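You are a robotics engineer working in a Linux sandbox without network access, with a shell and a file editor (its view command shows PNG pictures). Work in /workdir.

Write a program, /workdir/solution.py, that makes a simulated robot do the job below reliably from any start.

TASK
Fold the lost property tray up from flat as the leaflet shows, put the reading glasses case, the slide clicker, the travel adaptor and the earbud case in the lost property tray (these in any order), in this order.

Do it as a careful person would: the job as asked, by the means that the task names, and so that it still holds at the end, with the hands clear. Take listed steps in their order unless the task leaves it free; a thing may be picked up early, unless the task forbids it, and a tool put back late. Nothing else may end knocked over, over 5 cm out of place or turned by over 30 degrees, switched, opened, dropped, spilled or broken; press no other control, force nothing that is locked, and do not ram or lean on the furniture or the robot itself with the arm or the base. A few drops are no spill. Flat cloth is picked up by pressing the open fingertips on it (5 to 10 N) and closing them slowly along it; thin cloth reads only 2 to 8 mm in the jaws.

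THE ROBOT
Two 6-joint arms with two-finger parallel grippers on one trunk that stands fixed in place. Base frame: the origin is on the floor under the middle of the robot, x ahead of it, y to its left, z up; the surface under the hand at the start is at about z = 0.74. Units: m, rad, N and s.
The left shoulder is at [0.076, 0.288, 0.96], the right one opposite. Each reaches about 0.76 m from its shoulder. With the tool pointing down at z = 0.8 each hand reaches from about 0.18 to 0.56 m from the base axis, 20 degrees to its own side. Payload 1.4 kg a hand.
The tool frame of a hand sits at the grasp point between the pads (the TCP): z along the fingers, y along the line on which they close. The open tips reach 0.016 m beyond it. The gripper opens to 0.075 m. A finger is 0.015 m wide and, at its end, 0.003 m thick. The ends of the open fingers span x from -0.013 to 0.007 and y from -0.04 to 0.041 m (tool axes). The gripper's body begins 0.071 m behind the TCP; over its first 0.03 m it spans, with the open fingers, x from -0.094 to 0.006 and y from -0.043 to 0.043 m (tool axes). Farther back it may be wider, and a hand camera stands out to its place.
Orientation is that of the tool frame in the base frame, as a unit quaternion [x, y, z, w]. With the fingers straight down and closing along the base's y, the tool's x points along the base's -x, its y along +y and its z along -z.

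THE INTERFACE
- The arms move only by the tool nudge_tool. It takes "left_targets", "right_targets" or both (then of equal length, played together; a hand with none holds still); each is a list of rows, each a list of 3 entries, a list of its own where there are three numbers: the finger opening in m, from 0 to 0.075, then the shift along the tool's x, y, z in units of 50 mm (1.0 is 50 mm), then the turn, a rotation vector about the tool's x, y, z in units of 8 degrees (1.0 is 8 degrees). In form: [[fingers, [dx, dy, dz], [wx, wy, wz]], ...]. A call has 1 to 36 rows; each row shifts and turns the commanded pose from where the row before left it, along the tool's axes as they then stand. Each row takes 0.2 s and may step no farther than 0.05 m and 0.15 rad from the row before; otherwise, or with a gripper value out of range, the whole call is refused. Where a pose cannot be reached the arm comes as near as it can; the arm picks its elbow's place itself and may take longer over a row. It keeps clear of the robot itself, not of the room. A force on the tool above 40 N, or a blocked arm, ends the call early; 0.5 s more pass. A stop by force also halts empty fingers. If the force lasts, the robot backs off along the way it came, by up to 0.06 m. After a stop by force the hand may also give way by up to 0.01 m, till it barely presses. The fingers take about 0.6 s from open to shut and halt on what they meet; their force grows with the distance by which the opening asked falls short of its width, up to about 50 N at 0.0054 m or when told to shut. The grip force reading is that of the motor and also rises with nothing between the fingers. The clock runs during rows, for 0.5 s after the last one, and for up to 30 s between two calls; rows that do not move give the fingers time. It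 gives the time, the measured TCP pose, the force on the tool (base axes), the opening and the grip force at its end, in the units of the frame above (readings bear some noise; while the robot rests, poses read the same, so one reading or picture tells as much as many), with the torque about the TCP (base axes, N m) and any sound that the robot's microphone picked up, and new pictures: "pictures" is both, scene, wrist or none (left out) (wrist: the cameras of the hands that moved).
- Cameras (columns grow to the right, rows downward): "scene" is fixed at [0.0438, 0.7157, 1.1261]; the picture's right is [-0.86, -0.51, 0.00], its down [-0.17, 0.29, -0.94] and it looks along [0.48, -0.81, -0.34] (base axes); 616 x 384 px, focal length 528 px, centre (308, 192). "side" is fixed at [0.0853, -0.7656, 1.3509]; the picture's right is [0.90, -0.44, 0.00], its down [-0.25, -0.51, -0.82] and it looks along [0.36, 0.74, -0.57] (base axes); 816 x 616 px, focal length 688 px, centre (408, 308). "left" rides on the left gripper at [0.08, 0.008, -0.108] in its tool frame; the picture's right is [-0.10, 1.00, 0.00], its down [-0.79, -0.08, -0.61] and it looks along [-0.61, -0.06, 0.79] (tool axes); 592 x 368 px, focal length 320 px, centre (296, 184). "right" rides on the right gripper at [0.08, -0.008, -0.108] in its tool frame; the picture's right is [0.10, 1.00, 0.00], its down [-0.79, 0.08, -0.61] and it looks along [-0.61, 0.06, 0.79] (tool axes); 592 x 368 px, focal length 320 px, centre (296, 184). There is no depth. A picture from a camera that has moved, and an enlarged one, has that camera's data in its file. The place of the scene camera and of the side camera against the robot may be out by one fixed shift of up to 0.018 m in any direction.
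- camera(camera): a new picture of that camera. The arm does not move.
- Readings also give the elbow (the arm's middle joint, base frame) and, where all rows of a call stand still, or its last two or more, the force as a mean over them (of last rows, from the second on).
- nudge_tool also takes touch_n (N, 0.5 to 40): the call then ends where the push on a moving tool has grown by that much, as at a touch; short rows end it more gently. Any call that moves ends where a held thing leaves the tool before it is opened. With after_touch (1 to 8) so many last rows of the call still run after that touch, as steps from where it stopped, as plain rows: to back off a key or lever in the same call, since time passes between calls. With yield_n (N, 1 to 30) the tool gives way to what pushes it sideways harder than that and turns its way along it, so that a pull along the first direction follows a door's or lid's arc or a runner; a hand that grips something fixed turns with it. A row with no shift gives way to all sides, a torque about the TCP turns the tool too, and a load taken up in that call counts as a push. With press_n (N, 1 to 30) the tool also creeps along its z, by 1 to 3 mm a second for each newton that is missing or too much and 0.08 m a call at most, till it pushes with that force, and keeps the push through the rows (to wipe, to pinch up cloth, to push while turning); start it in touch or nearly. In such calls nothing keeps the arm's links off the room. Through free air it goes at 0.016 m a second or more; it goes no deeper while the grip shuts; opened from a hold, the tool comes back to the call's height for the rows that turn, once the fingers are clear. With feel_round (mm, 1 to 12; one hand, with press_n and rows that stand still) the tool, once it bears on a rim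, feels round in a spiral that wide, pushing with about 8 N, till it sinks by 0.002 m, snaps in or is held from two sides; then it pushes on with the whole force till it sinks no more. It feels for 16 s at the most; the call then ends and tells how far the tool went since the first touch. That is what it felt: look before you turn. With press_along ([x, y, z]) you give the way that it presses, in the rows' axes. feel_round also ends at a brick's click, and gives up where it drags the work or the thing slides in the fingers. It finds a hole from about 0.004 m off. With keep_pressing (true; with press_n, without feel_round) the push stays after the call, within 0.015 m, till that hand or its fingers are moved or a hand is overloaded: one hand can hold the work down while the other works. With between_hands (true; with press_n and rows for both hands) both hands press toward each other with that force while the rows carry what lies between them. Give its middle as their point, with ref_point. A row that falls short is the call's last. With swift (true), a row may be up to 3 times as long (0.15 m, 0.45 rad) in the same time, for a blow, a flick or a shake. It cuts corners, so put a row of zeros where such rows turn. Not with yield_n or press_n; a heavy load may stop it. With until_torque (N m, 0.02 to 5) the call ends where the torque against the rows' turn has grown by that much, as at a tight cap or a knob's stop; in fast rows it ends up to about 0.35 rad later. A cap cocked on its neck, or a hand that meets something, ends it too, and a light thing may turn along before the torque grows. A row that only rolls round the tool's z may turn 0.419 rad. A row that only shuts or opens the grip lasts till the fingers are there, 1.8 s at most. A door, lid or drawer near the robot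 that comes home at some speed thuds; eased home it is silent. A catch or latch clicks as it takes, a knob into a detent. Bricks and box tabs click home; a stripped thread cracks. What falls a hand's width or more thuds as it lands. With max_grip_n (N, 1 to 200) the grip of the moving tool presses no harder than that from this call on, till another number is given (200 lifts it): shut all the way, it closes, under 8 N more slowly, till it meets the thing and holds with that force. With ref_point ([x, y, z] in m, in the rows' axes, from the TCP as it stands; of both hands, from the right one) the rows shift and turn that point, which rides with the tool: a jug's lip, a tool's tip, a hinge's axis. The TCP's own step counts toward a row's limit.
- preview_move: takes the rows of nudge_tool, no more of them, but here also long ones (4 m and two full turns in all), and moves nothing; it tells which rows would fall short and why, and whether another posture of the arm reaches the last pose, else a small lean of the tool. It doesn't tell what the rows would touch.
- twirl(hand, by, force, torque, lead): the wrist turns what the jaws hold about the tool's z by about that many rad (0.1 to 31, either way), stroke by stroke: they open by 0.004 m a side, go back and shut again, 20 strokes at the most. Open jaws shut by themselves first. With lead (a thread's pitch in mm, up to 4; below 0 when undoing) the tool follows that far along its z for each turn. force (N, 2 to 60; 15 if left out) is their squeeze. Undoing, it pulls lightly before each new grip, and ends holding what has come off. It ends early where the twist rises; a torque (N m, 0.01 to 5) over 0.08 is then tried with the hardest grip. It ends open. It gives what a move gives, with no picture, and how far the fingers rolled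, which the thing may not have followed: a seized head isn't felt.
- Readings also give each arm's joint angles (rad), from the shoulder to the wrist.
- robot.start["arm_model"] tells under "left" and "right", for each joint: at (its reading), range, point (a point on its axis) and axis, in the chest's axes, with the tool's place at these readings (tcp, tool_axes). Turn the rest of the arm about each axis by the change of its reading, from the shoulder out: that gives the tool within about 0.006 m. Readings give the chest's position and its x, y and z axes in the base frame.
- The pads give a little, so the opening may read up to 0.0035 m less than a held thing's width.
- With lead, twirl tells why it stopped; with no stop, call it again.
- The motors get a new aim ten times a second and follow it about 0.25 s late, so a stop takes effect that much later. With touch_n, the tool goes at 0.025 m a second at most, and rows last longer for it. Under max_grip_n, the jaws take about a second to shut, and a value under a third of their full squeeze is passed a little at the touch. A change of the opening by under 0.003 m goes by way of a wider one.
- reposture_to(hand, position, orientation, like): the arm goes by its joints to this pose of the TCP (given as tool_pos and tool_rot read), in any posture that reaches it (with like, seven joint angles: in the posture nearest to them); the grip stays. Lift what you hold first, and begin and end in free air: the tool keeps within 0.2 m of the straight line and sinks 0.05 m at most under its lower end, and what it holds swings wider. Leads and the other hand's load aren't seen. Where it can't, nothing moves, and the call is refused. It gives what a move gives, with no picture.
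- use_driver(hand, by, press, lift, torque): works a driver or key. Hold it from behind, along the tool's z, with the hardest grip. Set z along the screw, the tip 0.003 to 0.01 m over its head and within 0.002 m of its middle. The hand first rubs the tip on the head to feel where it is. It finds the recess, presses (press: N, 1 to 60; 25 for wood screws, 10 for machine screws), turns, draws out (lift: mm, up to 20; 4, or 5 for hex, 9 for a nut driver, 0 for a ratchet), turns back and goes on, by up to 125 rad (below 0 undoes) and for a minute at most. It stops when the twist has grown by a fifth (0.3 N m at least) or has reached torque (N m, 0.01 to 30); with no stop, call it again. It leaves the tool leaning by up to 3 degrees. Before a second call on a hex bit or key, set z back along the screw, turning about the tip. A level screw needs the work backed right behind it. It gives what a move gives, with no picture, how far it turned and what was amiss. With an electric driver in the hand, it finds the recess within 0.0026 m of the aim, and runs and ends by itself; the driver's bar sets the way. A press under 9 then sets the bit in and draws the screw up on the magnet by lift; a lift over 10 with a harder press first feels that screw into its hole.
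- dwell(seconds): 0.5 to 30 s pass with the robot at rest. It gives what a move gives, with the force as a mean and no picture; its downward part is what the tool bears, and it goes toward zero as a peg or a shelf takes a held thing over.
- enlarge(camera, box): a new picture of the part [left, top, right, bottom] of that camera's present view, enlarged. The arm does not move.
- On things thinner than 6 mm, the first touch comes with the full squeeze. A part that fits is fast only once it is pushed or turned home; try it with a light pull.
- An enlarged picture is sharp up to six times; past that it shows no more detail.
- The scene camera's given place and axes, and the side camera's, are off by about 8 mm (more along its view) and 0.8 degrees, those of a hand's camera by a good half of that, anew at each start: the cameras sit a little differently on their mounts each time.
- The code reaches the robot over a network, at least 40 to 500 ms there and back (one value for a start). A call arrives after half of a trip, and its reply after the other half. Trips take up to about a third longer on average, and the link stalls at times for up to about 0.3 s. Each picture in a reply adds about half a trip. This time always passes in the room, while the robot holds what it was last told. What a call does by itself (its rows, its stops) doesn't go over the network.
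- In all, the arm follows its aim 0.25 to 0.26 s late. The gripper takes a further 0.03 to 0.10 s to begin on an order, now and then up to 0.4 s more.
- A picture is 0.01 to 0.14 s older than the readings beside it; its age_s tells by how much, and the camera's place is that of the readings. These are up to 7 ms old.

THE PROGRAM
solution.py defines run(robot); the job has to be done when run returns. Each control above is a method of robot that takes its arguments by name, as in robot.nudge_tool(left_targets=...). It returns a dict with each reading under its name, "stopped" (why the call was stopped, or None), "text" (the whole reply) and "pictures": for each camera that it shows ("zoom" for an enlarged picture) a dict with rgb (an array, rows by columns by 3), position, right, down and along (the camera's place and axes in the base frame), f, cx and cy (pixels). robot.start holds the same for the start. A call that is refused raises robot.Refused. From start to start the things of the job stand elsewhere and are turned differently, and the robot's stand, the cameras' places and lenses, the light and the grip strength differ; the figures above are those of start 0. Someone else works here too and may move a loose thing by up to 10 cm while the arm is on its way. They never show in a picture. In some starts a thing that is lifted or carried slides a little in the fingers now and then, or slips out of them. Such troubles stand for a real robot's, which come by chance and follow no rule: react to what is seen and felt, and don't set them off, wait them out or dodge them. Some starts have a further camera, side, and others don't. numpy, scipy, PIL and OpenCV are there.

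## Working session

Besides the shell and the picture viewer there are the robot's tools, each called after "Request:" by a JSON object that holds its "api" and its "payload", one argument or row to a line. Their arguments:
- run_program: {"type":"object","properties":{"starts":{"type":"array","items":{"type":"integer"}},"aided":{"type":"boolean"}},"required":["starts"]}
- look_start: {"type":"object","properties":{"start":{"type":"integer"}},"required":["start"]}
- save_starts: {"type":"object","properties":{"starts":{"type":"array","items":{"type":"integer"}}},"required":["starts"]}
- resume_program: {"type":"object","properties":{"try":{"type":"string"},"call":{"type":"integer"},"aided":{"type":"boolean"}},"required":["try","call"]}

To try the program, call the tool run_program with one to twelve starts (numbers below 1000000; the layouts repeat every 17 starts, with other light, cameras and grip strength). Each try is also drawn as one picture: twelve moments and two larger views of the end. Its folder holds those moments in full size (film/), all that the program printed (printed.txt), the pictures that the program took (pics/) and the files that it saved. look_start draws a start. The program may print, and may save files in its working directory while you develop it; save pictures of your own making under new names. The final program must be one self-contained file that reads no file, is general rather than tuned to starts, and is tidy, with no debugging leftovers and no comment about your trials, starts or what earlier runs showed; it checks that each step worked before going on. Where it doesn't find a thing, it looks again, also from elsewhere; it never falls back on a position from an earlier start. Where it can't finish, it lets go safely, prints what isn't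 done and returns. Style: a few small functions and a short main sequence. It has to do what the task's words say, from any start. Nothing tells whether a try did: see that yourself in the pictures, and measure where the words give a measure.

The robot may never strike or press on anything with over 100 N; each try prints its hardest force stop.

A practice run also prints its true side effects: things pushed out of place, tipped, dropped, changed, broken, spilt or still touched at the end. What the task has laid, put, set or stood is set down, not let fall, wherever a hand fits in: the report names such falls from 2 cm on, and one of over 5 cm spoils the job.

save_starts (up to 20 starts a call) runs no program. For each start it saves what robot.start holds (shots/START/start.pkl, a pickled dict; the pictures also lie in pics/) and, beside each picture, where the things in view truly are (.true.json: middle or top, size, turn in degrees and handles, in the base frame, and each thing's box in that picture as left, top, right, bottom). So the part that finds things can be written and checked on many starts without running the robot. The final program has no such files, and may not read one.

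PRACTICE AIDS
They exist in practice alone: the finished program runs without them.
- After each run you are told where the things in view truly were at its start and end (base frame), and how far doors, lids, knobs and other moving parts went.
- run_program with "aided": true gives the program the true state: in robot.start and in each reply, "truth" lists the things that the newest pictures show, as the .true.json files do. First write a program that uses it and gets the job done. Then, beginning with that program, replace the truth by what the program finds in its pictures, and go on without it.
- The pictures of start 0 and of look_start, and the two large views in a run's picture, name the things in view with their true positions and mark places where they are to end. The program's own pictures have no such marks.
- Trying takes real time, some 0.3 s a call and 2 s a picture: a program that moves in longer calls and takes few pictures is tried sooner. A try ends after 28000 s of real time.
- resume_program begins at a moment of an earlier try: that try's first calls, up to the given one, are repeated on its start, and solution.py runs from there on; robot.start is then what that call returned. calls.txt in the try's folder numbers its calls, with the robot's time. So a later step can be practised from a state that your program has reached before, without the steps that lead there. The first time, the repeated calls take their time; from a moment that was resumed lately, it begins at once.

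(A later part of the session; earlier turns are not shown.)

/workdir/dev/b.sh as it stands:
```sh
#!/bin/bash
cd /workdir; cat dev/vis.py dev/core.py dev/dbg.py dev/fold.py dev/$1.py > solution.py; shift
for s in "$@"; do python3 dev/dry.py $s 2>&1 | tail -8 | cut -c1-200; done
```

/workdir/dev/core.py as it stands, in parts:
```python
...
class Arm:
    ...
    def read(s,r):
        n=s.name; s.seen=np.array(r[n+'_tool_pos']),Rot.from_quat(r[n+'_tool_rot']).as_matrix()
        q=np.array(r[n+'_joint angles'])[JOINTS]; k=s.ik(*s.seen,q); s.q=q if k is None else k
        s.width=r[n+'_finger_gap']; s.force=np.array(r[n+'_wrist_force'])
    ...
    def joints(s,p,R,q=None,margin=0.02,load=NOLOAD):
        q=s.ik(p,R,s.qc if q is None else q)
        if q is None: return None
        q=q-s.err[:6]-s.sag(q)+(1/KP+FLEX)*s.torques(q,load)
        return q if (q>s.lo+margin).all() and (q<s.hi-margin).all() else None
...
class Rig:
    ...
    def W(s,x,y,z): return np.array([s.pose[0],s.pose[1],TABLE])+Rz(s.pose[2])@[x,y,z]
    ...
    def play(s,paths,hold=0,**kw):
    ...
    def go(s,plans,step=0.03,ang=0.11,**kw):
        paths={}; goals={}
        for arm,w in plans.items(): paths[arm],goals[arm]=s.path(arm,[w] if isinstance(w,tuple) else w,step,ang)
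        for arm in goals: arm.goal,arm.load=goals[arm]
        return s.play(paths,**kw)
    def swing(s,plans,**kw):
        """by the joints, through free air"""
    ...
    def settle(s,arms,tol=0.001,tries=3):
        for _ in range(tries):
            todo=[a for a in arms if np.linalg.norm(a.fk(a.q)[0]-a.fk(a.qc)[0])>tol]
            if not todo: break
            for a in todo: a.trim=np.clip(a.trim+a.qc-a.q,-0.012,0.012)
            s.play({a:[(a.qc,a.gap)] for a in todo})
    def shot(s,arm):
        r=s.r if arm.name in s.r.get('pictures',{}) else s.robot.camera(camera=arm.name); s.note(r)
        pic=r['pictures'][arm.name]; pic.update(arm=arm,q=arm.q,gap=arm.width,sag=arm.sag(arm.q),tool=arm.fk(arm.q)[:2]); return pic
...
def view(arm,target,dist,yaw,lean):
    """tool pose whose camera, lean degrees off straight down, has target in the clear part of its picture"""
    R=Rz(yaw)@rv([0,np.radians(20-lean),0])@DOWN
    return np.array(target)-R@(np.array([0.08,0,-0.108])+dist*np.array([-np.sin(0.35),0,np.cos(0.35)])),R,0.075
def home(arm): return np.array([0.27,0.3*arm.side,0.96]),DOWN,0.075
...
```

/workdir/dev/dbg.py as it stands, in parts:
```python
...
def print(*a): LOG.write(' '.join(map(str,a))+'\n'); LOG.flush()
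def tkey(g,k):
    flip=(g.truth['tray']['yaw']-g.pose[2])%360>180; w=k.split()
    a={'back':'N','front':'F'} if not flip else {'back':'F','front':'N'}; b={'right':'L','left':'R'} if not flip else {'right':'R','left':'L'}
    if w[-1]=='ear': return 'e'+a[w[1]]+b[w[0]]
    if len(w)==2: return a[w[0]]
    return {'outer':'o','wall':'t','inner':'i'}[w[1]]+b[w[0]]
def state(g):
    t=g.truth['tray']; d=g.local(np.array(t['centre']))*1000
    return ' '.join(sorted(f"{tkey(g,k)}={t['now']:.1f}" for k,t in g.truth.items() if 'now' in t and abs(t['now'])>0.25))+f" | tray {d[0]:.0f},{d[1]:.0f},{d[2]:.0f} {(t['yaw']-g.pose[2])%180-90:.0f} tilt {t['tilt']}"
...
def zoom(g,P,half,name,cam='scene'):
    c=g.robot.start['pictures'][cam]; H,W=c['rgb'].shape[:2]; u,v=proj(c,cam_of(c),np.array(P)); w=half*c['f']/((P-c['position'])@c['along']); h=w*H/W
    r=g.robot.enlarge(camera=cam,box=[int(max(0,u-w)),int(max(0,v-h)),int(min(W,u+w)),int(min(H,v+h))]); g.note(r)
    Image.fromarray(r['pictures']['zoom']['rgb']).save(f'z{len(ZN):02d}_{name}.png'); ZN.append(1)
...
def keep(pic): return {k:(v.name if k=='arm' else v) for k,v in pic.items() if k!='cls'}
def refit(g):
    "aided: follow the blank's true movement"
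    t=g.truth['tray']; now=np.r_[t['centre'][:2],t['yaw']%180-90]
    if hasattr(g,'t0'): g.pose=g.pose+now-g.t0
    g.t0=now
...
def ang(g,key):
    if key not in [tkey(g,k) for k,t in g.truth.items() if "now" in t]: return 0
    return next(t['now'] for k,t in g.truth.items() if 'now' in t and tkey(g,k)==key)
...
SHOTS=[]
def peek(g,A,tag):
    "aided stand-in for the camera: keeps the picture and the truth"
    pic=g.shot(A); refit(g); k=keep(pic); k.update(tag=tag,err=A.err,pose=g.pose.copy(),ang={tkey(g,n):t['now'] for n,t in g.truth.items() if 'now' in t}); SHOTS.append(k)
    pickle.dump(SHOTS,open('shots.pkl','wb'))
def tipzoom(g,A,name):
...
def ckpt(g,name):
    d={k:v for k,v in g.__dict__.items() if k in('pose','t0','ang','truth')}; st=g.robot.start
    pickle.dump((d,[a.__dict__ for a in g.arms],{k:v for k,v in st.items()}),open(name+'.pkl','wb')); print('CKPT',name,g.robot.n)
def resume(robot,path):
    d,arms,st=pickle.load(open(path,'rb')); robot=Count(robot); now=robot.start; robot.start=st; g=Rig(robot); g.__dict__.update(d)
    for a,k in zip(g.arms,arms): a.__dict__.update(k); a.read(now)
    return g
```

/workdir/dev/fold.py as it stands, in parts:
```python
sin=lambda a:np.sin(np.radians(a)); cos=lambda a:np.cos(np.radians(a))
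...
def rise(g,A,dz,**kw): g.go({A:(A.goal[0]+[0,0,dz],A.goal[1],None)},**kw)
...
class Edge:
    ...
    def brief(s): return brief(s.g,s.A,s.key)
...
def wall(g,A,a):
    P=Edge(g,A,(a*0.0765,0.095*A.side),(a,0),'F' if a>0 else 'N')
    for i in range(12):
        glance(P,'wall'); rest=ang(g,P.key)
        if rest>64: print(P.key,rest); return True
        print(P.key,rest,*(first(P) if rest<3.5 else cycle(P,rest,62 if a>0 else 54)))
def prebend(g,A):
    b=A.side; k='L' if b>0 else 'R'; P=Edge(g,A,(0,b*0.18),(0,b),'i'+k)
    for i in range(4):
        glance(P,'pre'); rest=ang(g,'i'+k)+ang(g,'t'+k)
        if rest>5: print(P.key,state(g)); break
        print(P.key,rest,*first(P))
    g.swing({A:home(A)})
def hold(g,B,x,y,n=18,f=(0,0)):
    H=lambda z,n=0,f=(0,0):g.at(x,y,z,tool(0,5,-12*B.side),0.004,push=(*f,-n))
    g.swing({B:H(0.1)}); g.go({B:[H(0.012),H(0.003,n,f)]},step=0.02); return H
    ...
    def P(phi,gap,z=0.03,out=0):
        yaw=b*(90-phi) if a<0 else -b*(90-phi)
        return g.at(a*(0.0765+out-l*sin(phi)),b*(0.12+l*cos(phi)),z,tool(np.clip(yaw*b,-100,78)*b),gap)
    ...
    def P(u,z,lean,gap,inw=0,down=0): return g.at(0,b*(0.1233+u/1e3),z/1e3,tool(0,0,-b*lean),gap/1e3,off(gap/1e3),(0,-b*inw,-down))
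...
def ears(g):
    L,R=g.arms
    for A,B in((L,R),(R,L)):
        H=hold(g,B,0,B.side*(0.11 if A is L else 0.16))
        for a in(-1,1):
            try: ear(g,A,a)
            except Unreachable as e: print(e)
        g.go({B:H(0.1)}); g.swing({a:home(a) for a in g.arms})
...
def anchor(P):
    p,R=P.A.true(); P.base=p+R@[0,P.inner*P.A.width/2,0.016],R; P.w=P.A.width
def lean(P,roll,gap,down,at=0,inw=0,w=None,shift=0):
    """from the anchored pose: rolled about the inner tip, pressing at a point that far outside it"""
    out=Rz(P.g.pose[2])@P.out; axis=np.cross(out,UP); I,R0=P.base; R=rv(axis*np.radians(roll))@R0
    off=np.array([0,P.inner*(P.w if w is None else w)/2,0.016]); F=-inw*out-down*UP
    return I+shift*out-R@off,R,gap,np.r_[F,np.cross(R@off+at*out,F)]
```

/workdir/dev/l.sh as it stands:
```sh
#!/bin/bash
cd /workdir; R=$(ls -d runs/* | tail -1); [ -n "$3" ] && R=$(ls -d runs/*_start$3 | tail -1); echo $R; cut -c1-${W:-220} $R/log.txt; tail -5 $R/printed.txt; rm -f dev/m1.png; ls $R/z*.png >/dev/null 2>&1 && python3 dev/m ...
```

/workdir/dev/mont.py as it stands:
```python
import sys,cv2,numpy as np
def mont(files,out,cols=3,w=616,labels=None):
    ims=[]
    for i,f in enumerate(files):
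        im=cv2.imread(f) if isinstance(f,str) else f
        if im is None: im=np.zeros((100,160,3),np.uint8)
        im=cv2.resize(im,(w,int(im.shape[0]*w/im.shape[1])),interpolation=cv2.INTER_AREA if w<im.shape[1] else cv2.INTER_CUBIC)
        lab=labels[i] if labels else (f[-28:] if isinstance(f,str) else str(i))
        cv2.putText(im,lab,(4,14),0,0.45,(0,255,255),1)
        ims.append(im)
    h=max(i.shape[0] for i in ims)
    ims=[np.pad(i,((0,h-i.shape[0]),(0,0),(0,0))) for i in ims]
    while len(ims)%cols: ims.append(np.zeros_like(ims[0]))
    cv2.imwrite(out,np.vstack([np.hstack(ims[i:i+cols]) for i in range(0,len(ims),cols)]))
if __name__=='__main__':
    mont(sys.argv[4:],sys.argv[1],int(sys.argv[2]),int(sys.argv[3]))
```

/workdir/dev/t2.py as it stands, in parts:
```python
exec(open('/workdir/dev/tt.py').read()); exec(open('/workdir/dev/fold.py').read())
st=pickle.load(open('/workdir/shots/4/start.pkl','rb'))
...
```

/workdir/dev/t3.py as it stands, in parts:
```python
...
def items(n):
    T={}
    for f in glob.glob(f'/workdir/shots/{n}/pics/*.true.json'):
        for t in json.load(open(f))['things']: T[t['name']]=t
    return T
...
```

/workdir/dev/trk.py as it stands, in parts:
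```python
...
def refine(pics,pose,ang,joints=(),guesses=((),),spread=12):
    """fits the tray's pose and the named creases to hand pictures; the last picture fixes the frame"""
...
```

```bash
cd /workdir; dev/l.sh 4 400
```

```text
runs/035_start4
land [[-63, 95, 8], [-138, 95, 4]] 74.8 0.2 [-1  1 18]  | tray 8,0,1 0 tilt 0
shut [[-64, 95, 9], [-133, 95, 5]] 69.4 12.4 [-1  1 26]  | tray 7,1,1 0 tilt 0
  5 rho [-0.3  4.3 -0.1] th 5.8 w 69.3 G 11 I [-63.  96.   8.] f [-3.  0. 25.]  tray 7,1,1 0 ti
  9 rho [-0.7  8.3 -0.2] th 10.9 w 69.1 G 9 I [-64.  97.   8.] f [-5.  0. 26.]  tray 7,1,1 0 ti
  12 rho [-0.6 11.1 -0.3] th 14.6 w 68.8 G 15 I [-64.  97.   7.] f [-4.  2. 25.]  tray 7,1,1 0 ti
  15 rho [-1.6 13.3 -0.3] th 0.1 w 48.7 G 0 I [-66.  97.   7.] f [-1. -2. 23.]  tray 6,-0,1 0 t
land [[136, 93, 2], [61, 93, 5]] 74.8 0.1 [-1  1 19]  | tray 8,0,1 0 tilt 0
shut [[129, 93, 2], [73, 93, 4]] 56.3 9.7 [ 0  1 26] F=0.3 | tray 11,1,2 0 tilt 0
  5 rho [-0.2 -4.1 -0. ] th 4.7 w 55.7 G 17 I [71. 92.  4.] f [ 5. -1. 26.]  tray 11,1,2 0 t
  9 rho [-0.1 -7.7 -0. ] th 8.5 w 55.6 G 15 I [72. 92.  4.] f [ 7. -4. 26.]  tray 11,1,2 0 t
  12 rho [  0.3 -11.   -0.1] th 11.9 w 55.5 G 14 I [72. 92.  5.] f [ 4. -2. 28.]  tray 11,1,1 0 t
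  15 rho [  0.7 -14.1  -0. ] th 15.0 w 55.3 G 14 I [72. 91.  5.] f [ 7. -2. 28.]  tray 11,1,1 0 t
  18 rho [  0.9 -17.2   0. ] th 18.2 w 55.3 G 12 I [73. 90.  6.] f [ 5. -3. 28.]  tray 11,1,1 0 t
  21 rho [  0.9 -19.9   0. ] th 21.1 w 55.1 G 12 I [73. 90.  6.] f [ 8. -4. 27.]  tray 11,1,1 0 t
  24 rho [  1.4 -23.3   0.3] th 24.7 w 54.8 G 10 I [73. 90.  6.] f [ 5. -3. 28.]  tray 11,1,1 0 t
  27 rho [  1.9 -25.7   0.1] th 27.5 w 54.7 G 9 I [72. 91.  5.] f [ 5. -2. 29.]  tray 11,1,1 0 t
  30 rho [  2.7 -29.    0.3] th 30.4 w 53.2 G 10 I [73. 91.  5.] f [ 4. -3. 28.]  tray 11,1,1 0 t
  34 rho [  3.1 -34.3   0.4] th 9.9 w 47.3 G 0 I [76. 89.  7.] f [ 2.  2. 26.]  tray 9,0,2 0 ti
F=9.9 oL=0.5 | tray 8,0,1 0 tilt 0
```

View /workdir/dev/m1.png

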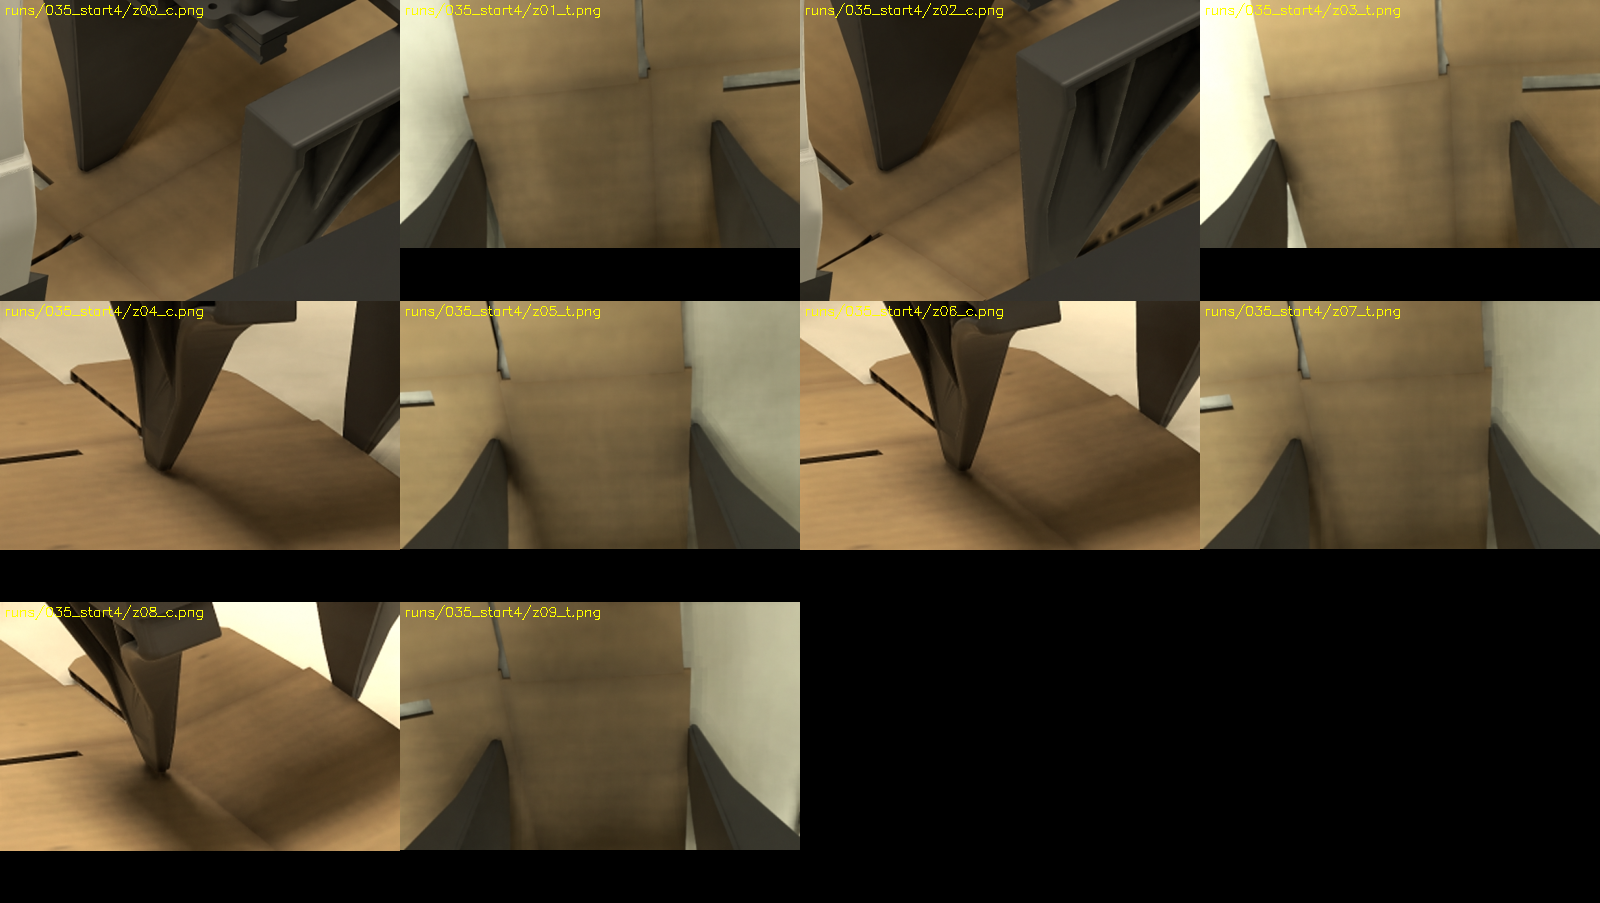

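```bash
cd /workdir; cat > dev/e26.py <<'EOF'
def first(P,D=0.007,N=26,S=14,top=38):
    g,A=P.g,P.A
    if len(P.key)>1: D,S=0.012,12
    G=D+0.061
    g.go({A:[P(D,0.05,-2.4,G),P(D,0.011,-2.4,G)]},hold=1,max_grip_n=S); g.settle([A])
    g.go({A:P(D,0.003,-2.4,G,down=14,M=-0.5)}); anchor(P)
    g.go({A:lean(P,0,G,18,0.036)}); anchor(P)
    g.go({A:lean(P,0,0.046,N,0.022,w=G-0.007,shift=0.002)},hold=5); anchor(P); L=[P.brief()]
    if A.width>0.052:
        for rs in((3,6,9),(12,15,18),(21,24,27),(30,34,38)):
            ok=g.go({A:[lean(P,r,0.046,N,-0.005,1) for r in rs]},ang=0.08); L.append(f"{ang(g,P.key):.0f}/{A.width*1e3:.1f}/{g.r[A.name+'_grip_force']:.0f}")
            if not ok or A.width<0.05: break
        anchor(P); g.go({A:lean(P,-rs[-1]*0.3,0.075,N-10,w=0.07)},ang=0.13,hold=1); anchor(P)
    g.go({A:lean(P,0,0.075,4)}); g.go({A:P(D,0.06,0,0.075)})
    return L
def run(robot):
    g=resume(robot,'/workdir/runs/028_start4/cal.pkl'); L,R=g.arms; A=L
    for H in g.arms: prebend(g,H)
    for a in(-1,1):
        if not wall(g,A,a): return
    g.swing({A:home(A)}); ckpt(g,'walls'); ears(g); print(state(g)); ckpt(g,'ears'); zoom(g,g.W(0,0,0.04),0.25,'ears','side')
EOF
dev/b.sh e26
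```

```text
(no output)
```

Request:
{"api": "resume_program", "payload": {
  "try": "028_start4",
  "call": 13,
  "aided": true
}}

```text
start 4: the program crashed; ended at 185 s after 95 calls; force stops 1, the hardest at 41 N; side effects: none; picture: runs/036_start4/film.png
truly, at the start (base frame, m): lost property tray middle [0.401, -0.001, 0.741], turned 97.0 degrees; reading glasses case middle [0.439, 0.33, 0.756], turned -54.0 degrees; lost property tray inside top [0.397, -0.002, 0.743], turned 97.0 degrees; slide clicker middle [0.426, -0.485, 0.75], turned 120.0 degrees; travel adaptor middle [0.309, -0.352, 0.759], turned -102.0 degrees; earbud case middle [0.292, 0.314, 0.752], turned 23.0 degrees; lost property tray right back ear middle [0.282, 0.14, 0.741], turned to 0.0 degrees (shut 90.0, open 0.0); lost property tray right outer wall middle [0.384, 0.148, 0.741], turned to 0.0 degrees (shut 90.0, open 0.0); lost property tray right wall top middle [0.38, 0.177, 0.741], turned to 0.0 degrees (shut 90.0, open 0.0); lost property tray right inner wall middle [0.377, 0.207, 0.741], turned to 0.0 degrees (shut 90.0, open 0.0); lost property tray back wall middle [0.299, -0.013, 0.741], turned to 0.0 degrees (shut 90.0, open 0.0); lost property tray right front ear middle [0.485, 0.164, 0.741], turned to 0.0 degrees (shut 90.0, open 0.0); lost property tray left back ear middle [0.318, -0.166, 0.741], turned to 0.0 degrees (shut 90.0, open 0.0); lost property tray front wall middle [0.504, 0.011, 0.741], turned to 0.0 degrees (shut 90.0, open 0.0); lost property tray left wall top middle [0.422, -0.18, 0.741], turned to 0.0 degrees (shut 90.0, open 0.0); lost property tray left outer wall middle [0.419, -0.15, 0.741], turned to 0.0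 degrees (shut 90.0, open 0.0)
truly, at the end (base frame, m): lost property tray middle [0.42, -0.006, 0.741], turned 95.0 degrees; reading glasses case middle [0.439, 0.33, 0.756], turned -54.0 degrees; lost property tray inside top [0.416, -0.007, 0.743], turned 95.0 degrees; slide clicker middle [0.426, -0.485, 0.75], turned 120.0 degrees; travel adaptor middle [0.309, -0.352, 0.759], turned -102.0 degrees; earbud case middle [0.292, 0.314, 0.752], turned 23.0 degrees; lost property tray right back ear middle [0.306, 0.139, 0.747], turned to 0.6 degrees (shut 90.0, open 0.0); lost property tray back wall middle [0.318, -0.015, 0.747], turned to 11.8 degrees (shut 90.0, open 0.0); lost property tray right outer wall middle [0.407, 0.143, 0.742], turned to 0.6 degrees (shut 90.0, open 0.0); lost property tray right wall top middle [0.405, 0.173, 0.742], turned to 0.6 degrees (shut 90.0, open 0.0); lost property tray right inner wall middle [0.403, 0.202, 0.748], turned to 12.0 degrees (shut 90.0, open 0.0); lost property tray right front ear middle [0.509, 0.156, 0.742], turned to 0.2 degrees (shut 90.0, open 0.0); lost property tray front wall middle [0.523, 0.002, 0.742], turned to 0.7 degrees (shut 90.0, open 0.0); lost property tray left back ear middle [0.332, -0.168, 0.747], turned to 0.0 degrees (shut 90.0, open 0.0); lost property tray left outer wall middle [0.432, -0.156, 0.742], turned to 0.2 degrees (shut 90.0, open 0.0); lost property tray left inner wall middle [0.437, -0.214, 0.748], turned to 9.8 degrees (shut 90.0, open 0.0)
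truly, parts that move: lost property tray right back ear turns from 90 (shut) to 0 (open) degrees: 0 at the start, 0 to 0.6 on the way, 0.6 at the end; lost property tray right outer wall turns from 90 (shut) to 0 (open) degrees: 0 at the start, -0.2 to 2.4 on the way, 0.6 at the end; lost property tray right wall top turns from 90 (shut) to 0 (open) degrees: 0 at the start, 0 to 14.5 on the way, 0.6 at the end; lost property tray right inner wall turns from 90 (shut) to 0 (open) degrees: 0 at the start, -0.1 to 35.9 on the way, 12 at the end; lost property tray back wall turns from 90 (shut) to 0 (open) degrees: 0 at the start, -0.2 to 66.4 on the way, 11.8 at the end; lost property tray right front ear turns from 90 (shut) to 0 (open) degrees: 0 at the start, 0 to 0.3 on the way, 0.2 at the end; lost property tray left back ear turns from 90 (shut) to 0 (open) degrees: 0 at the start, 0 to 0 on the way, 0 at the end; lost property tray front wall turns from 90 (shut) to 0 (open) degrees: 0 at the start, 0 to 0.8 on the way, 0.7 at the end
Traceback (most recent call last):
  File "solution.py", line 501, in run
    if not wall(g,A,a): return
           ~~~~^^^^^^^
  File "solution.py", line 410, in wall
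    glance(P,'wall'); rest=ang(g,P.key)
    ~~~~~~^^^^^^^^^^
  File "solution.py", line 406, in glance
    for w in(P(0.13,0.12,15,0.075),P(0.04,0.11,10,0.075)): g.swing({A:w},hold=2,pictures='both'); peek(g,A,tag)
                                                           ~~~~~~~^^^^^^^^^^^^^^^^^^^^^^^^^^^^^^
  File "solution.py", line 213, in swing
    if q is None: raise Unreachable(f'{arm.name} hand cannot reach {np.round(p,3)}')
                  ^^^^^^^^^^^^^^^^^^^^^^^^^^^^^^^^^^^^^^^^^^^^^^^^^^^^^^^^^^^^^^^^^^
<run_path>.Unreachable: left hand cannot reach [0.421 0.093 0.885]
```

```bash
cd /workdir; dev/l.sh 1 800
```

```text
runs/036_start4
iL 0.0 -0°/63mm/15N/(-0,-1,26) 5/62.5/12 10/61.9/8 17/58.8/10 36/51.6/15
iL iL=12.0 tL=0.8 | tray 8,0,2 0 tilt 0
iR 0.0 0°/65mm/11N/(-0,-3,26) 6/64.3/9 11/62.3/10 18/61.0/10 31/57.1/7
iR iL=12.0 iR=9.8 tL=0.8 tR=2.4 | tray 8,0,2 0 tilt 0
N 0.0 -0°/63mm/13N/(0,-1,26) 9/62.2/11 0/45.7/0
N 0.4 0°/64mm/10N/(-2,2,28) 11/63.7/16 21/63.2/13 7/46.3/0
N 6.7 7°/69mm/17N/(-6,-0,29) 28°/67mm/15N/(-6,-0,28) 45°/60mm/4N/(-7,2,28) 46°/49mm/16N/(-8,2,25)
STOP stopped in row 5 (left hand): the force on the tool passed its limit at 41 N (the readings are from after the stop); the commanded pose is now the measured one []
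N 18.7 19°/69mm/16N/(-2,-1,28) 40°/64mm/11N/(-5,2,27) 60°/56mm/8N/(-6,3,29) 66°/44mm/11N/(-10,7,10)
N 31.3 0°/62mm/5N/(-2,2,28) 12°/25mm/0N/(1,-1,27) 12°/0mm/14N/(-6,5,26)
                                                           ~~~~~~~^^^^^^^^^^^^^^^^^^^^^^^^^^^^^^
  File "solution.py", line 213, in swing
    if q is None: raise Unreachable(f'{arm.name} hand cannot reach {np.round(p,3)}')
                  ^^^^^^^^^^^^^^^^^^^^^^^^^^^^^^^^^^^^^^^^^^^^^^^^^^^^^^^^^^^^^^^^^^
<run_path>.Unreachable: left hand cannot reach [0.421 0.093 0.885]
```

```bash
cd /workdir; cat > dev/e27.py <<'EOF'
def trial(P,Ss,D=0.012,N=26,S=12):
    g,A=P.g,P.A; G=D+0.061
    g.go({A:[P(D,0.05,-2.4,G),P(D,0.011,-2.4,G)]},hold=1,max_grip_n=S); g.settle([A])
    g.go({A:P(D,0.003,-2.4,G,down=14,M=-0.5)}); anchor(P)
    g.go({A:lean(P,0,G,18,0.036)}); anchor(P)
    g.go({A:lean(P,0,0.03,N,0.022,w=G-0.007,shift=0.002)},hold=5); anchor(P)
    B=lambda:f"{ang(g,P.key):.1f}/{A.width*1e3:.1f}/{g.r[A.name+'_grip_force']:.0f}"; L=[B()]
    g.go({A:[lean(P,r,0.03,N,-0.005,1) for r in(3,6,8)]},ang=0.08); L.append(B())
    for s in Ss:
        if A.width<0.05: break
        if s>0: g.play({A:[(A.qc,A.gap)]},hold=3,max_grip_n=s)
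        else: g.go({A:lean(P,8,0.03,N,-0.005,1)}); g.go({A:lean(P,2,0.03,N,-0.005,1)}); L.append(B()); g.go({A:lean(P,10,0.03,N,-0.005,1)})
        L.append(f'S{s}:'+B())
    print(P.key,*L)
    anchor(P); g.go({A:lean(P,-3,0.075,N-10,w=0.07)},ang=0.13,hold=1); anchor(P)
    g.go({A:lean(P,0,0.075,4)}); g.go({A:P(D,0.06,0,0.075)})
def run(robot):
    g=resume(robot,'/workdir/runs/028_start4/cal.pkl'); L,R=g.arms; A=L
    for Ss in((10,8,6,5,4,3,2,1),(14,16,18,21,24,28,32),(0,0,0,0),(10,8,6,5,4,3,2,1)):
      for a in(-1,1):
        P=Edge(g,A,(a*0.0765,0.095*A.side),(a,0),'F' if a>0 else 'N')
        g.swing({A:P(0.04,0.07,5,0.075)},hold=2,pictures='both'); peek(g,A,'wall'); trial(P,Ss)
    print(state(g))
EOF
dev/b.sh e27
```

```text
(no output)
```

Request:
{"api": "resume_program", "payload": {
  "try": "028_start4",
  "call": 13,
  "aided": true
}}

```text
start 4: the program ran to its end; ended at 218 s after 142 calls; force stops 0; side effects: none; picture: runs/037_start4/film.png
truly, at the start (base frame, m): lost property tray middle [0.401, -0.001, 0.741], turned 97.0 degrees; reading glasses case middle [0.439, 0.33, 0.756], turned -54.0 degrees; lost property tray inside top [0.397, -0.002, 0.743], turned 97.0 degrees; slide clicker middle [0.426, -0.485, 0.75], turned 120.0 degrees; travel adaptor middle [0.309, -0.352, 0.759], turned -102.0 degrees; earbud case middle [0.292, 0.314, 0.752], turned 23.0 degrees; lost property tray right back ear middle [0.282, 0.14, 0.741], turned to 0.0 degrees (shut 90.0, open 0.0); lost property tray right outer wall middle [0.384, 0.148, 0.741], turned to 0.0 degrees (shut 90.0, open 0.0); lost property tray right wall top middle [0.38, 0.177, 0.741], turned to 0.0 degrees (shut 90.0, open 0.0); lost property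 tray right inner wall middle [0.377, 0.207, 0.741], turned to 0.0 degrees (shut 90.0, open 0.0); lost property tray back wall middle [0.299, -0.013, 0.741], turned to 0.0 degrees (shut 90.0, open 0.0); lost property tray right front ear middle [0.485, 0.164, 0.741], turned to 0.0 degrees (shut 90.0, open 0.0); lost property tray left back ear middle [0.318, -0.166, 0.741], turned to 0.0 degrees (shut 90.0, open 0.0); lost property tray front wall middle [0.504, 0.011, 0.741], turned to 0.0 degrees (shut 90.0, open 0.0); lost property tray left wall top middle [0.422, -0.18, 0.741], turned to 0.0 degrees (shut 90.0, open 0.0); lost property tray left outer wall middle [0.419, -0.15, 0.741], turned to 0.0 degrees (shut 90.0, open 0.0)
truly, at the end (base frame, m): lost property tray middle [0.4, -0.001, 0.741], turned 96.0 degrees; reading glasses case middle [0.439, 0.33, 0.756], turned -54.0 degrees; lost property tray inside top [0.396, -0.001, 0.743], turned 96.0 degrees; slide clicker middle [0.426, -0.485, 0.75], turned 120.0 degrees; travel adaptor middle [0.309, -0.352, 0.759], turned -102.0 degrees; earbud case middle [0.292, 0.314, 0.752], turned 23.0 degrees; lost property tray right front ear middle [0.485, 0.163, 0.742], turned to 0.3 degrees (shut 90.0, open 0.0); lost property tray front wall middle [0.503, 0.01, 0.742], turned to 0.1 degrees (shut 90.0, open 0.0); lost property tray right outer wall middle [0.384, 0.148, 0.742], turned to 0.3 degrees (shut 90.0, open 0.0); lost property tray right wall top middle [0.381, 0.178, 0.742], turned to -0.1 degrees (shut 90.0, open 0.0); lost property tray right inner wall middle [0.378, 0.207, 0.742], turned to -0.1 degrees (shut 90.0, open 0.0); lost property tray right back ear middle [0.282, 0.142, 0.742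], turned to 0.3 degrees (shut 90.0, open 0.0); lost property tray back wall middle [0.297, -0.012, 0.742], turned to 0.2 degrees (shut 90.0, open 0.0); lost property tray left back ear middle [0.315, -0.165, 0.742], turned to 0.2 degrees (shut 90.0, open 0.0); lost property tray left front ear middle [0.517, -0.144, 0.742], turned to 0.3 degrees (shut 90.0, open 0.0); lost property tray left inner wall middle [0.422, -0.209, 0.742], turned to -0.0 degrees (shut 90.0, open 0.0)
truly, parts that move: lost property tray right back ear turns from 90 (shut) to 0 (open) degrees: 0 at the start, 0 to 0.3 on the way, 0.3 at the end; lost property tray right outer wall turns from 90 (shut) to 0 (open) degrees: 0 at the start, 0 to 0.9 on the way, 0.3 at the end; lost property tray right wall top turns from 90 (shut) to 0 (open) degrees: 0 at the start, -0.1 to 0 on the way, -0.1 at the end; lost property tray right inner wall turns from 90 (shut) to 0 (open) degrees: 0 at the start, -0.1 to 0 on the way, -0.1 at the end; lost property tray back wall turns from 90 (shut) to 0 (open) degrees: 0 at the start, 0 to 11.1 on the way, 0.2 at the end; lost property tray right front ear turns from 90 (shut) to 0 (open) degrees: 0 at the start, 0 to 0.3 on the way, 0.3 at the end; lost property tray left back ear turns from 90 (shut) to 0 (open) degrees: 0 at the start, 0 to 0.2 on the way, 0.2 at the end; lost property tray front wall turns from 90 (shut) to 0 (open) degrees: 0 at the start, 0 to 10.3 on the way, 0.1 at the end
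```

```bash
cd /workdir; W=300 dev/l.sh 1 800
```

```text
runs/037_start4
N 0.0/69.0/7 8.8/68.4/10 S10:8.8/68.4/9 S8:8.8/68.4/10 S6:8.8/68.4/10 S5:8.8/68.4/10 S4:9.0/68.4/6 S3:9.0/68.4/6 S2:9.0/68.4/6 S1:9.6/68.4/6
F 0.1/56.6/9 7.7/56.1/12 S10:7.7/56.0/12 S8:7.7/56.0/11 S6:7.7/55.9/7 S5:7.7/55.9/7 S4:7.7/55.9/6 S3:7.7/55.9/6 S2:7.7/55.9/6 S1:7.8/55.9/6
N 0.0/69.3/7 8.9/68.6/10 S14:9.0/68.5/9 S16:9.4/68.4/17 S18:9.4/68.4/17 S21:9.4/68.3/16 S24:9.3/67.5/20 S28:0.3/44.3/0
F 0.1/58.7/9 9.0/58.1/12 S14:9.0/58.1/11 S16:9.0/58.1/12 S18:9.1/57.9/17 S21:9.1/57.9/17 S24:9.1/58.2/23 S28:0.2/40.8/0
N 0.0/71.2/11 8.7/71.0/8 3.2/71.1/10 S0:11.1/70.8/8 2.5/71.2/10 S0:10.6/70.7/7 2.4/71.2/9 S0:10.7/70.6/7 2.4/70.6/13 S0:10.6/70.1/11
F 0.1/58.6/12 8.4/58.2/10 2.8/58.3/11 S0:10.3/58.3/9 3.1/58.4/11 S0:10.0/58.1/9 3.0/58.4/10 S0:0.2/40.0/0
N 0.1/67.3/12 9.0/66.9/10 S10:9.0/66.9/11 S8:9.1/66.9/10 S6:9.1/66.9/10 S5:0.2/51.1/0 S4:0.2/30.9/0
F 0.1/48.7/13 6.6/48.6/11
eFL=0.3 eFR=0.3 eNL=0.3 oL=0.3 oR=0.3 | tray 11,1,1 -1 tilt 0
```

```bash
cd /workdir; python3 - <<'EOF'
s=open('/workdir/dev/fold.py').read()
a=s.index('def first('); b=s.index('def hold(')
new='''def pinch(P,rest,top,N=26):
    g,A=P.g,P.A; flat=rest<4; d=min(0.065-0.053*cos(rest),0.03); r0=-4 if flat else -1
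    B=lambda:f"{ang(g,P.key):.0f}/{A.width*1e3:.0f}/{g.r[A.name+'_grip_force']:.0f}"
    g.go({A:[P(d,0.06,r0,0.075),P(d,0.012,r0,0.075)]},hold=1,max_grip_n=200); g.settle([A])
    g.go({A:P(d,0.004,r0,0.075,down=12,M=-0.35*flat)}); anchor(P); L=[]
    if flat:
        g.go({A:lean(P,0,0.075,20,0.034)}); anchor(P)
        g.go({A:[lean(P,0,w,22,0.026,shift=(0.075-w)/4) for w in(0.07,0.065,0.0595)]},hold=1); anchor(P); L.append(B())
    g.go({A:lean(P,0,A.gap,N,0.01*flat)}); anchor(P)
    g.go({A:lean(P,0,0,N,0.008*flat,w=P.w if flat else d+0.053*cos(rest))},hold=3 if flat else 5,max_grip_n=13); anchor(P); L.append(B())
    r=0
    while r<top and A.width>0.02:
        rs=np.minimum(r+np.array([4,8]),top); r=rs[-1]
        ok=g.go({A:[lean(P,k,0,N,-0.005-0.0002*k,1,w=A.width) for k in rs]},ang=0.08,hold=1,max_grip_n=max(7,15-0.2*r)); L.append(B())
        if not ok: break
        if A.width<0.045 and flat: break
    if rest>12 and A.width>0.001:
        for w in(0.03,0.012): g.go({A:lean(P,r,0,N-4,-0.015,1,w=min(w,A.width))},hold=3,max_grip_n=26); L.append('c'+B())
    if rest>12 and 0.001<A.width<0.02:
        g.go({A:P(0.003,0.003,r,0,0.002,16,0.6)},hold=2,max_grip_n=200); L.append(B())
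        g.go({A:P(0.003,0.004,top,0,0.002,14,0.7)},hold=1); L.append('top'+B())
        g.go({A:[P(0.002,0.003,10,0,0.002,8,0.2),P(0.002,0.003,-8,0,0.002,4)]}); g.go({A:P(0.02,0.01,-5,0.05)},hold=2); rise(g,A,0.06)
    else:
        anchor(P); g.go({A:lean(P,-r*0.3,0.075,N-10,w=0.07)},ang=0.13,hold=1,max_grip_n=200); anchor(P)
        g.go({A:lean(P,-r*0.4,0.075,4)}); anchor(P); g.go({A:(A.goal[0]+[0,0,0.05],A.goal[1],0.075)})
    return L
def glance(P,tag):
    g,A=P.g,P.A
    g.swing({A:P(0.05,0.08,8,0.075)},hold=2,pictures='both'); peek(g,A,tag)
def wall(g,A,a):
    P=Edge(g,A,(a*0.0765,0.095*A.side),(a,0),'F' if a>0 else 'N')
    for i in range(12):
        glance(P,'wall'); rest=ang(g,P.key); top=62 if a>0 else 54
        if rest>64: print(P.key,rest); return True
        while top>30 and A.joints(*P(0,0.003,top,0)[:2],load=P(0,0.003,top,0,0,14,0.7)[3]) is None: top-=2
        print(P.key,rest,top,*pinch(P,rest,top-4*(rest<12)),state(g).split('|')[1][:14])
def prebend(g,A):
    b=A.side; k='L' if b>0 else 'R'; P=Edge(g,A,(0,b*0.18),(0,b),'i'+k)
    for i in range(4):
        glance(P,'pre'); rest=ang(g,'i'+k)+ang(g,'t'+k)
        if rest>5: print(P.key,state(g)); break
        print(P.key,rest,*pinch(P,0,38))
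    g.swing({A:home(A)})
'''
open('/workdir/dev/fold.py','w').write(s[:a]+new+s[b:])
EOF
cat > dev/e28.py <<'EOF'
def run(robot):
    g=resume(robot,'/workdir/runs/028_start4/cal.pkl'); L,R=g.arms; A=L
    try:
        for H in g.arms: prebend(g,H)
        for a in(1,-1):
            if not wall(g,A,a): return
        g.swing({A:home(A)}); ckpt(g,'walls'); ears(g); print(state(g)); ckpt(g,'ears'); zoom(g,g.W(0,0,0.04),0.25,'ears','side')
    except Unreachable as e: print(e)
EOF
dev/b.sh e28
```

```text
(no output)
```

Request:
{"api": "resume_program", "payload": {
  "try": "028_start4",
  "call": 13,
  "aided": true
}}

```text
start 4: the program ran to its end; ended at 427 s after 303 calls; force stops 4, the hardest at 41 N; side effects: none; picture: runs/038_start4/film.png
truly, at the start (base frame, m): lost property tray middle [0.401, -0.001, 0.741], turned 97.0 degrees; reading glasses case middle [0.439, 0.33, 0.756], turned -54.0 degrees; lost property tray inside top [0.397, -0.002, 0.743], turned 97.0 degrees; slide clicker middle [0.426, -0.485, 0.75], turned 120.0 degrees; travel adaptor middle [0.309, -0.352, 0.759], turned -102.0 degrees; earbud case middle [0.292, 0.314, 0.752], turned 23.0 degrees; lost property tray right back ear middle [0.282, 0.14, 0.741], turned to 0.0 degrees (shut 90.0, open 0.0); lost property tray right outer wall middle [0.384, 0.148, 0.741], turned to 0.0 degrees (shut 90.0, open 0.0); lost property tray right wall top middle [0.38, 0.177, 0.741], turned to 0.0 degrees (shut 90.0, open 0.0); lost property tray right inner wall middle [0.377, 0.207, 0.741], turned to 0.0 degrees (shut 90.0, open 0.0); lost property tray back wall middle [0.299, -0.013, 0.741], turned to 0.0 degrees (shut 90.0, open 0.0); lost property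 tray right front ear middle [0.485, 0.164, 0.741], turned to 0.0 degrees (shut 90.0, open 0.0); lost property tray left back ear middle [0.318, -0.166, 0.741], turned to 0.0 degrees (shut 90.0, open 0.0); lost property tray front wall middle [0.504, 0.011, 0.741], turned to 0.0 degrees (shut 90.0, open 0.0); lost property tray left wall top middle [0.422, -0.18, 0.741], turned to 0.0 degrees (shut 90.0, open 0.0); lost property tray left outer wall middle [0.419, -0.15, 0.741], turned to 0.0 degrees (shut 90.0, open 0.0)
truly, at the end (base frame, m): lost property tray middle [0.41, -0.024, 0.741], turned 91.0 degrees; reading glasses case middle [0.439, 0.33, 0.756], turned -54.0 degrees; lost property tray inside top [0.406, -0.024, 0.743], turned 91.0 degrees; slide clicker middle [0.426, -0.485, 0.75], turned 120.0 degrees; travel adaptor middle [0.309, -0.352, 0.759], turned -102.0 degrees; earbud case middle [0.292, 0.314, 0.752], turned 23.0 degrees; lost property tray right back ear middle [0.306, 0.129, 0.746], turned to 1.0 degrees (shut 90.0, open 0.0); lost property tray back wall middle [0.307, -0.026, 0.746], turned to 9.7 degrees (shut 90.0, open 0.0); lost property tray right outer wall middle [0.407, 0.126, 0.742], turned to 0.7 degrees (shut 90.0, open 0.0); lost property tray right wall top middle [0.407, 0.156, 0.742], turned to -0.1 degrees (shut 90.0, open 0.0); lost property tray right inner wall middle [0.406, 0.185, 0.748], turned to 13.0 degrees (shut 90.0, open 0.0); lost property tray right front ear middle [0.492, 0.132, 0.766], turned to -7.5 degrees (shut 90.0, open 0.0); lost property tray front wall middle [0.49, -0.022, 0.768], turned to 82.0 degrees (shut 90.0, open 0.0); lost property tray left back ear middle [0.312, -0.18, 0.746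], turned to 0.1 degrees (shut 90.0, open 0.0); lost property tray left inner wall middle [0.414, -0.233, 0.747], turned to 10.6 degrees (shut 90.0, open 0.0); lost property tray left outer wall middle [0.413, -0.174, 0.742], turned to 0.4 degrees (shut 90.0, open 0.0)
truly, parts that move: lost property tray right back ear turns from 90 (shut) to 0 (open) degrees: 0 at the start, 0 to 1.2 on the way, 1 at the end; lost property tray right outer wall turns from 90 (shut) to 0 (open) degrees: 0 at the start, -0.4 to 1.8 on the way, 0.7 at the end; lost property tray right wall top turns from 90 (shut) to 0 (open) degrees: 0 at the start, -0.1 to 14.8 on the way, -0.1 at the end; lost property tray right inner wall turns from 90 (shut) to 0 (open) degrees: 0 at the start, -0.1 to 38.4 on the way, 13 at the end; lost property tray back wall turns from 90 (shut) to 0 (open) degrees: 0 at the start, -0.2 to 55.2 on the way, 9.7 at the end; lost property tray right front ear turns from 90 (shut) to 0 (open) degrees: 0 at the start, -19.7 to 1.6 on the way, -7.5 at the end; lost property tray left back ear turns from 90 (shut) to 0 (open) degrees: 0 at the start, -0.1 to 0.4 on the way, 0.1 at the end; lost property tray front wall turns from 90 (shut) to 0 (open) degrees: 0 at the start, 0 to 147.4 on the way, 82 at the end
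```

```bash
cd /workdir; W=300 dev/l.sh 1 800
```

```text
runs/038_start4
iL 0.0 -0/61/11 -0/61/10 4/61/8 10/58/12 14/57/10 22/56/6 38/49/7
iL iL=13.2 | tray 8,0,2 0 tilt 0
iR 0.0 -0/60/8 -0/60/9 5/60/16 9/60/13 14/59/10 22/56/9 32/52/4
iR iL=13.2 iR=10.5 tR=0.6 | tray 8,0,2 0 tilt 0
STOP stopped in row 3 (left hand): the held thing left the tool; the commanded pose is now the measured one []
F 0.0 62 0/59/0 0/49/15 7/49/14 14/49/15 22/49/14 4/38/0  tray 9,-3,1 0
F 3.9 62 4/59/0 4/36/0 4/14/0  tray 10,1,1 0
STOP stopped in row 3 (left hand): the arm was blocked; the commanded pose is now the measured one []
F 4.0 62 4/69/15 14/68/12 24/68/7 34/65/10 45/63/6 55/60/7 27/44/0  tray 3,-2,1 1
STOP stopped in row 3 (left hand): the force on the tool passed its limit at 40 N (the readings are from after the stop); the commanded pose is now the measured one []
F 23.1 62 23/68/10 34/66/10 44/64/10 56/59/10 30/55/0 c30/8/0 c30/0/0  tray 5,-1,1 0
F 29.8 62 30/66/11 42/63/14 54/60/7 66/55/9 86/43/2 116/22/0 136/9/4 c138/2/26 c138/2/26 139/2/60 top147/3/60  tray 22,-2,1 
F 83.3
N 0.1 50 0/60/4 0/59/12 7/59/11 16/58/8 4/39/0  tray 4,-0,1 0
STOP stopped in row 3 (left hand): the force on the tool passed its limit at 40 N (the readings are from after the stop); the commanded pose is now the measured one []
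N 3.9 50 4/60/2 4/59/11 11/59/10 21/58/11 30/57/7 39/56/5 18/45/0  tray 8,-1,1 0
N 16.5 50 -0/60/11 9/45/0 9/24/0 9/0/46  tray 7,-1,1 -
N 8.9 50 -0/66/8 8/42/0 8/20/0 8/0/46  tray 5,-1,1 0
N 8.3 50 -0/74/10 8/57/0 8/21/0 8/0/21  tray 5,-0,1 0
N 7.9 50 -0/68/8 8/38/0 8/13/0  tray 6,-0,1 -
STOP stopped in row 3 (left hand): the force on the tool passed its limit at 41 N (the readings are from after the stop); the commanded pose is now the measured one []
N 7.9 50 8/73/11 18/72/8 29/71/8 41/69/8 51/64/8 55/57/6 27/47/0  tray 23,-2,1 
N 27.1 46 -0/61/8 11/44/0 11/24/0 11/0/46  tray 6,-1,1 -
N 10.7 46 0/57/6 10/35/0 10/14/0  tray 6,0,1 0 
STOP stopped in row 3 (left hand): the force on the tool passed its limit at 40 N (the readings are from after the stop); the commanded pose is now the measured one []
N 10.0 46 10/72/16 21/71/10 32/70/12 42/63/9 18/57/0  tray 12,-0,1 
N 17.8 44 -0/65/9 10/50/0 10/29/0 10/0/41  tray 9,-2,1 -
N 10.0 44 -0/65/11 10/50/0 10/29/0 10/0/42  tray 5,0,1 0 
```

```bash
cd /workdir; sed -i 's#dev/core.py dev/dbg.py#dev/core.py dev/trk.py dev/dbg.py#' dev/b.sh; python3 - <<'EOF'
s=open('/workdir/dev/fold.py').read()
a=s.index('def glance('); b=s.index('def hold(')
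new='''def photo(g,A,w):
    g.swing({A:w},hold=2,pictures='wrist'); pic=g.shot(A); pic['err']=A.err; return pic
def overview(g,A,x=0):
    for dist,lean in((0.3,50),(0.28,42),(0.26,35),(0.24,25)):
        for yaw in(-90,-75,-60):
            w=view(A,g.W(x,0.1*A.side,0.02),dist,g.pose[2]+yaw*A.side,lean)
            if A.joints(*w[:2],A.at,0.08) is not None: return photo(g,A,w)
def observe(g,pics,joints,guesses):
    miss,pose,ang,info,_=refine(pics,g.pose,g.ang,joints,guesses); g.pose,g.ang=pose,ang; keepshots(g,pics)
    return miss
def glance(P,joint,guesses):
    g,A=P.g,P.A; pics=[overview(g,A,P.hinge[0]/2)]
    for z in(0.07,0.06,0.05):
        if A.joints(*P(0.016,z,1,0.075)[:2]) is not None: break
    pics.append(photo(g,A,P(0.016,z,1,0.075))); miss=observe(g,pics,[joint],[(k,) for k in guesses]); rest=g.ang[joint[0]]
    print(f'  seen {rest:.1f} miss {miss:.3f}',state(g)); return rest
def wall(g,A,a):
    P=Edge(g,A,(a*0.0765,0.095*A.side),(a,0),'F' if a>0 else 'N')
    for i in range(12):
        rest=glance(P,[('wall',a)],(0,15,30,50,75)); top=62 if a>0 else 54
        if rest>64: return True
        while top>30 and A.joints(*P(0,0.003,top,0)[:2],load=P(0,0.003,top,0,0,14,0.7)[3]) is None: top-=2
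        print(P.key,top,*pinch(P,rest,top-4*(rest<12)))
def prebend(g,A):
    b=A.side; k='L' if b>0 else 'R'; P=Edge(g,A,(0,b*0.18),(0,b),'i'+k)
    for i in range(4):
        if glance(P,[('inner',b)],(0,12))>5: break
        print(P.key,*pinch(P,0,38))
    g.swing({A:home(A)})
'''
s=s[:a]+new+s[b:]
s=s.replace("g.go({A:[P(d,0.06,r0,0.075),P(d,0.012,r0,0.075)]},hold=1,max_grip_n=200); g.settle([A])","z=0.012+0.053*sin(max(rest,0)); g.go({A:P(d,z+0.01,r0,0.075)},max_grip_n=200); g.go({A:P(d,z,r0,0.075)},hold=1); g.settle([A]); g.go({A:P(d,0.009,r0,0.075)})")
s=s.replace("[lean(P,k,0,N,-0.005-0.0002*k,1,w=A.width) for k in rs]},ang=0.08,hold=1,max_grip_n=max(7,15-0.2*r))","[lean(P,k,0,N-min(k/6,5),-0.005-0.0002*k,1,w=A.width) for k in rs]},ang=0.08,hold=1,max_grip_n=13+r/100)").replace("lean(P,r,0,N-4,","lean(P,r,0,N-6,")
open('/workdir/dev/fold.py','w').write(s)
open('/workdir/dev/dbg.py','a').write('''def keepshots(g,pics):
    SHOTS.append(([keep(p) for p in pics],g.pose.copy(),dict(g.ang),{tkey(g,n):t['now'] for n,t in g.truth.items() if 'now' in t})); pickle.dump(SHOTS,open('shots.pkl','wb'))
''')
s=open('/workdir/dev/dbg.py').read().replace("pic=g.shot(A); refit(g); k=keep(pic)","return\n    k=keep(pic)")
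open('/workdir/dev/dbg.py','w').write(s)
EOF
dev/b.sh e28
```

```text
(no output)
```

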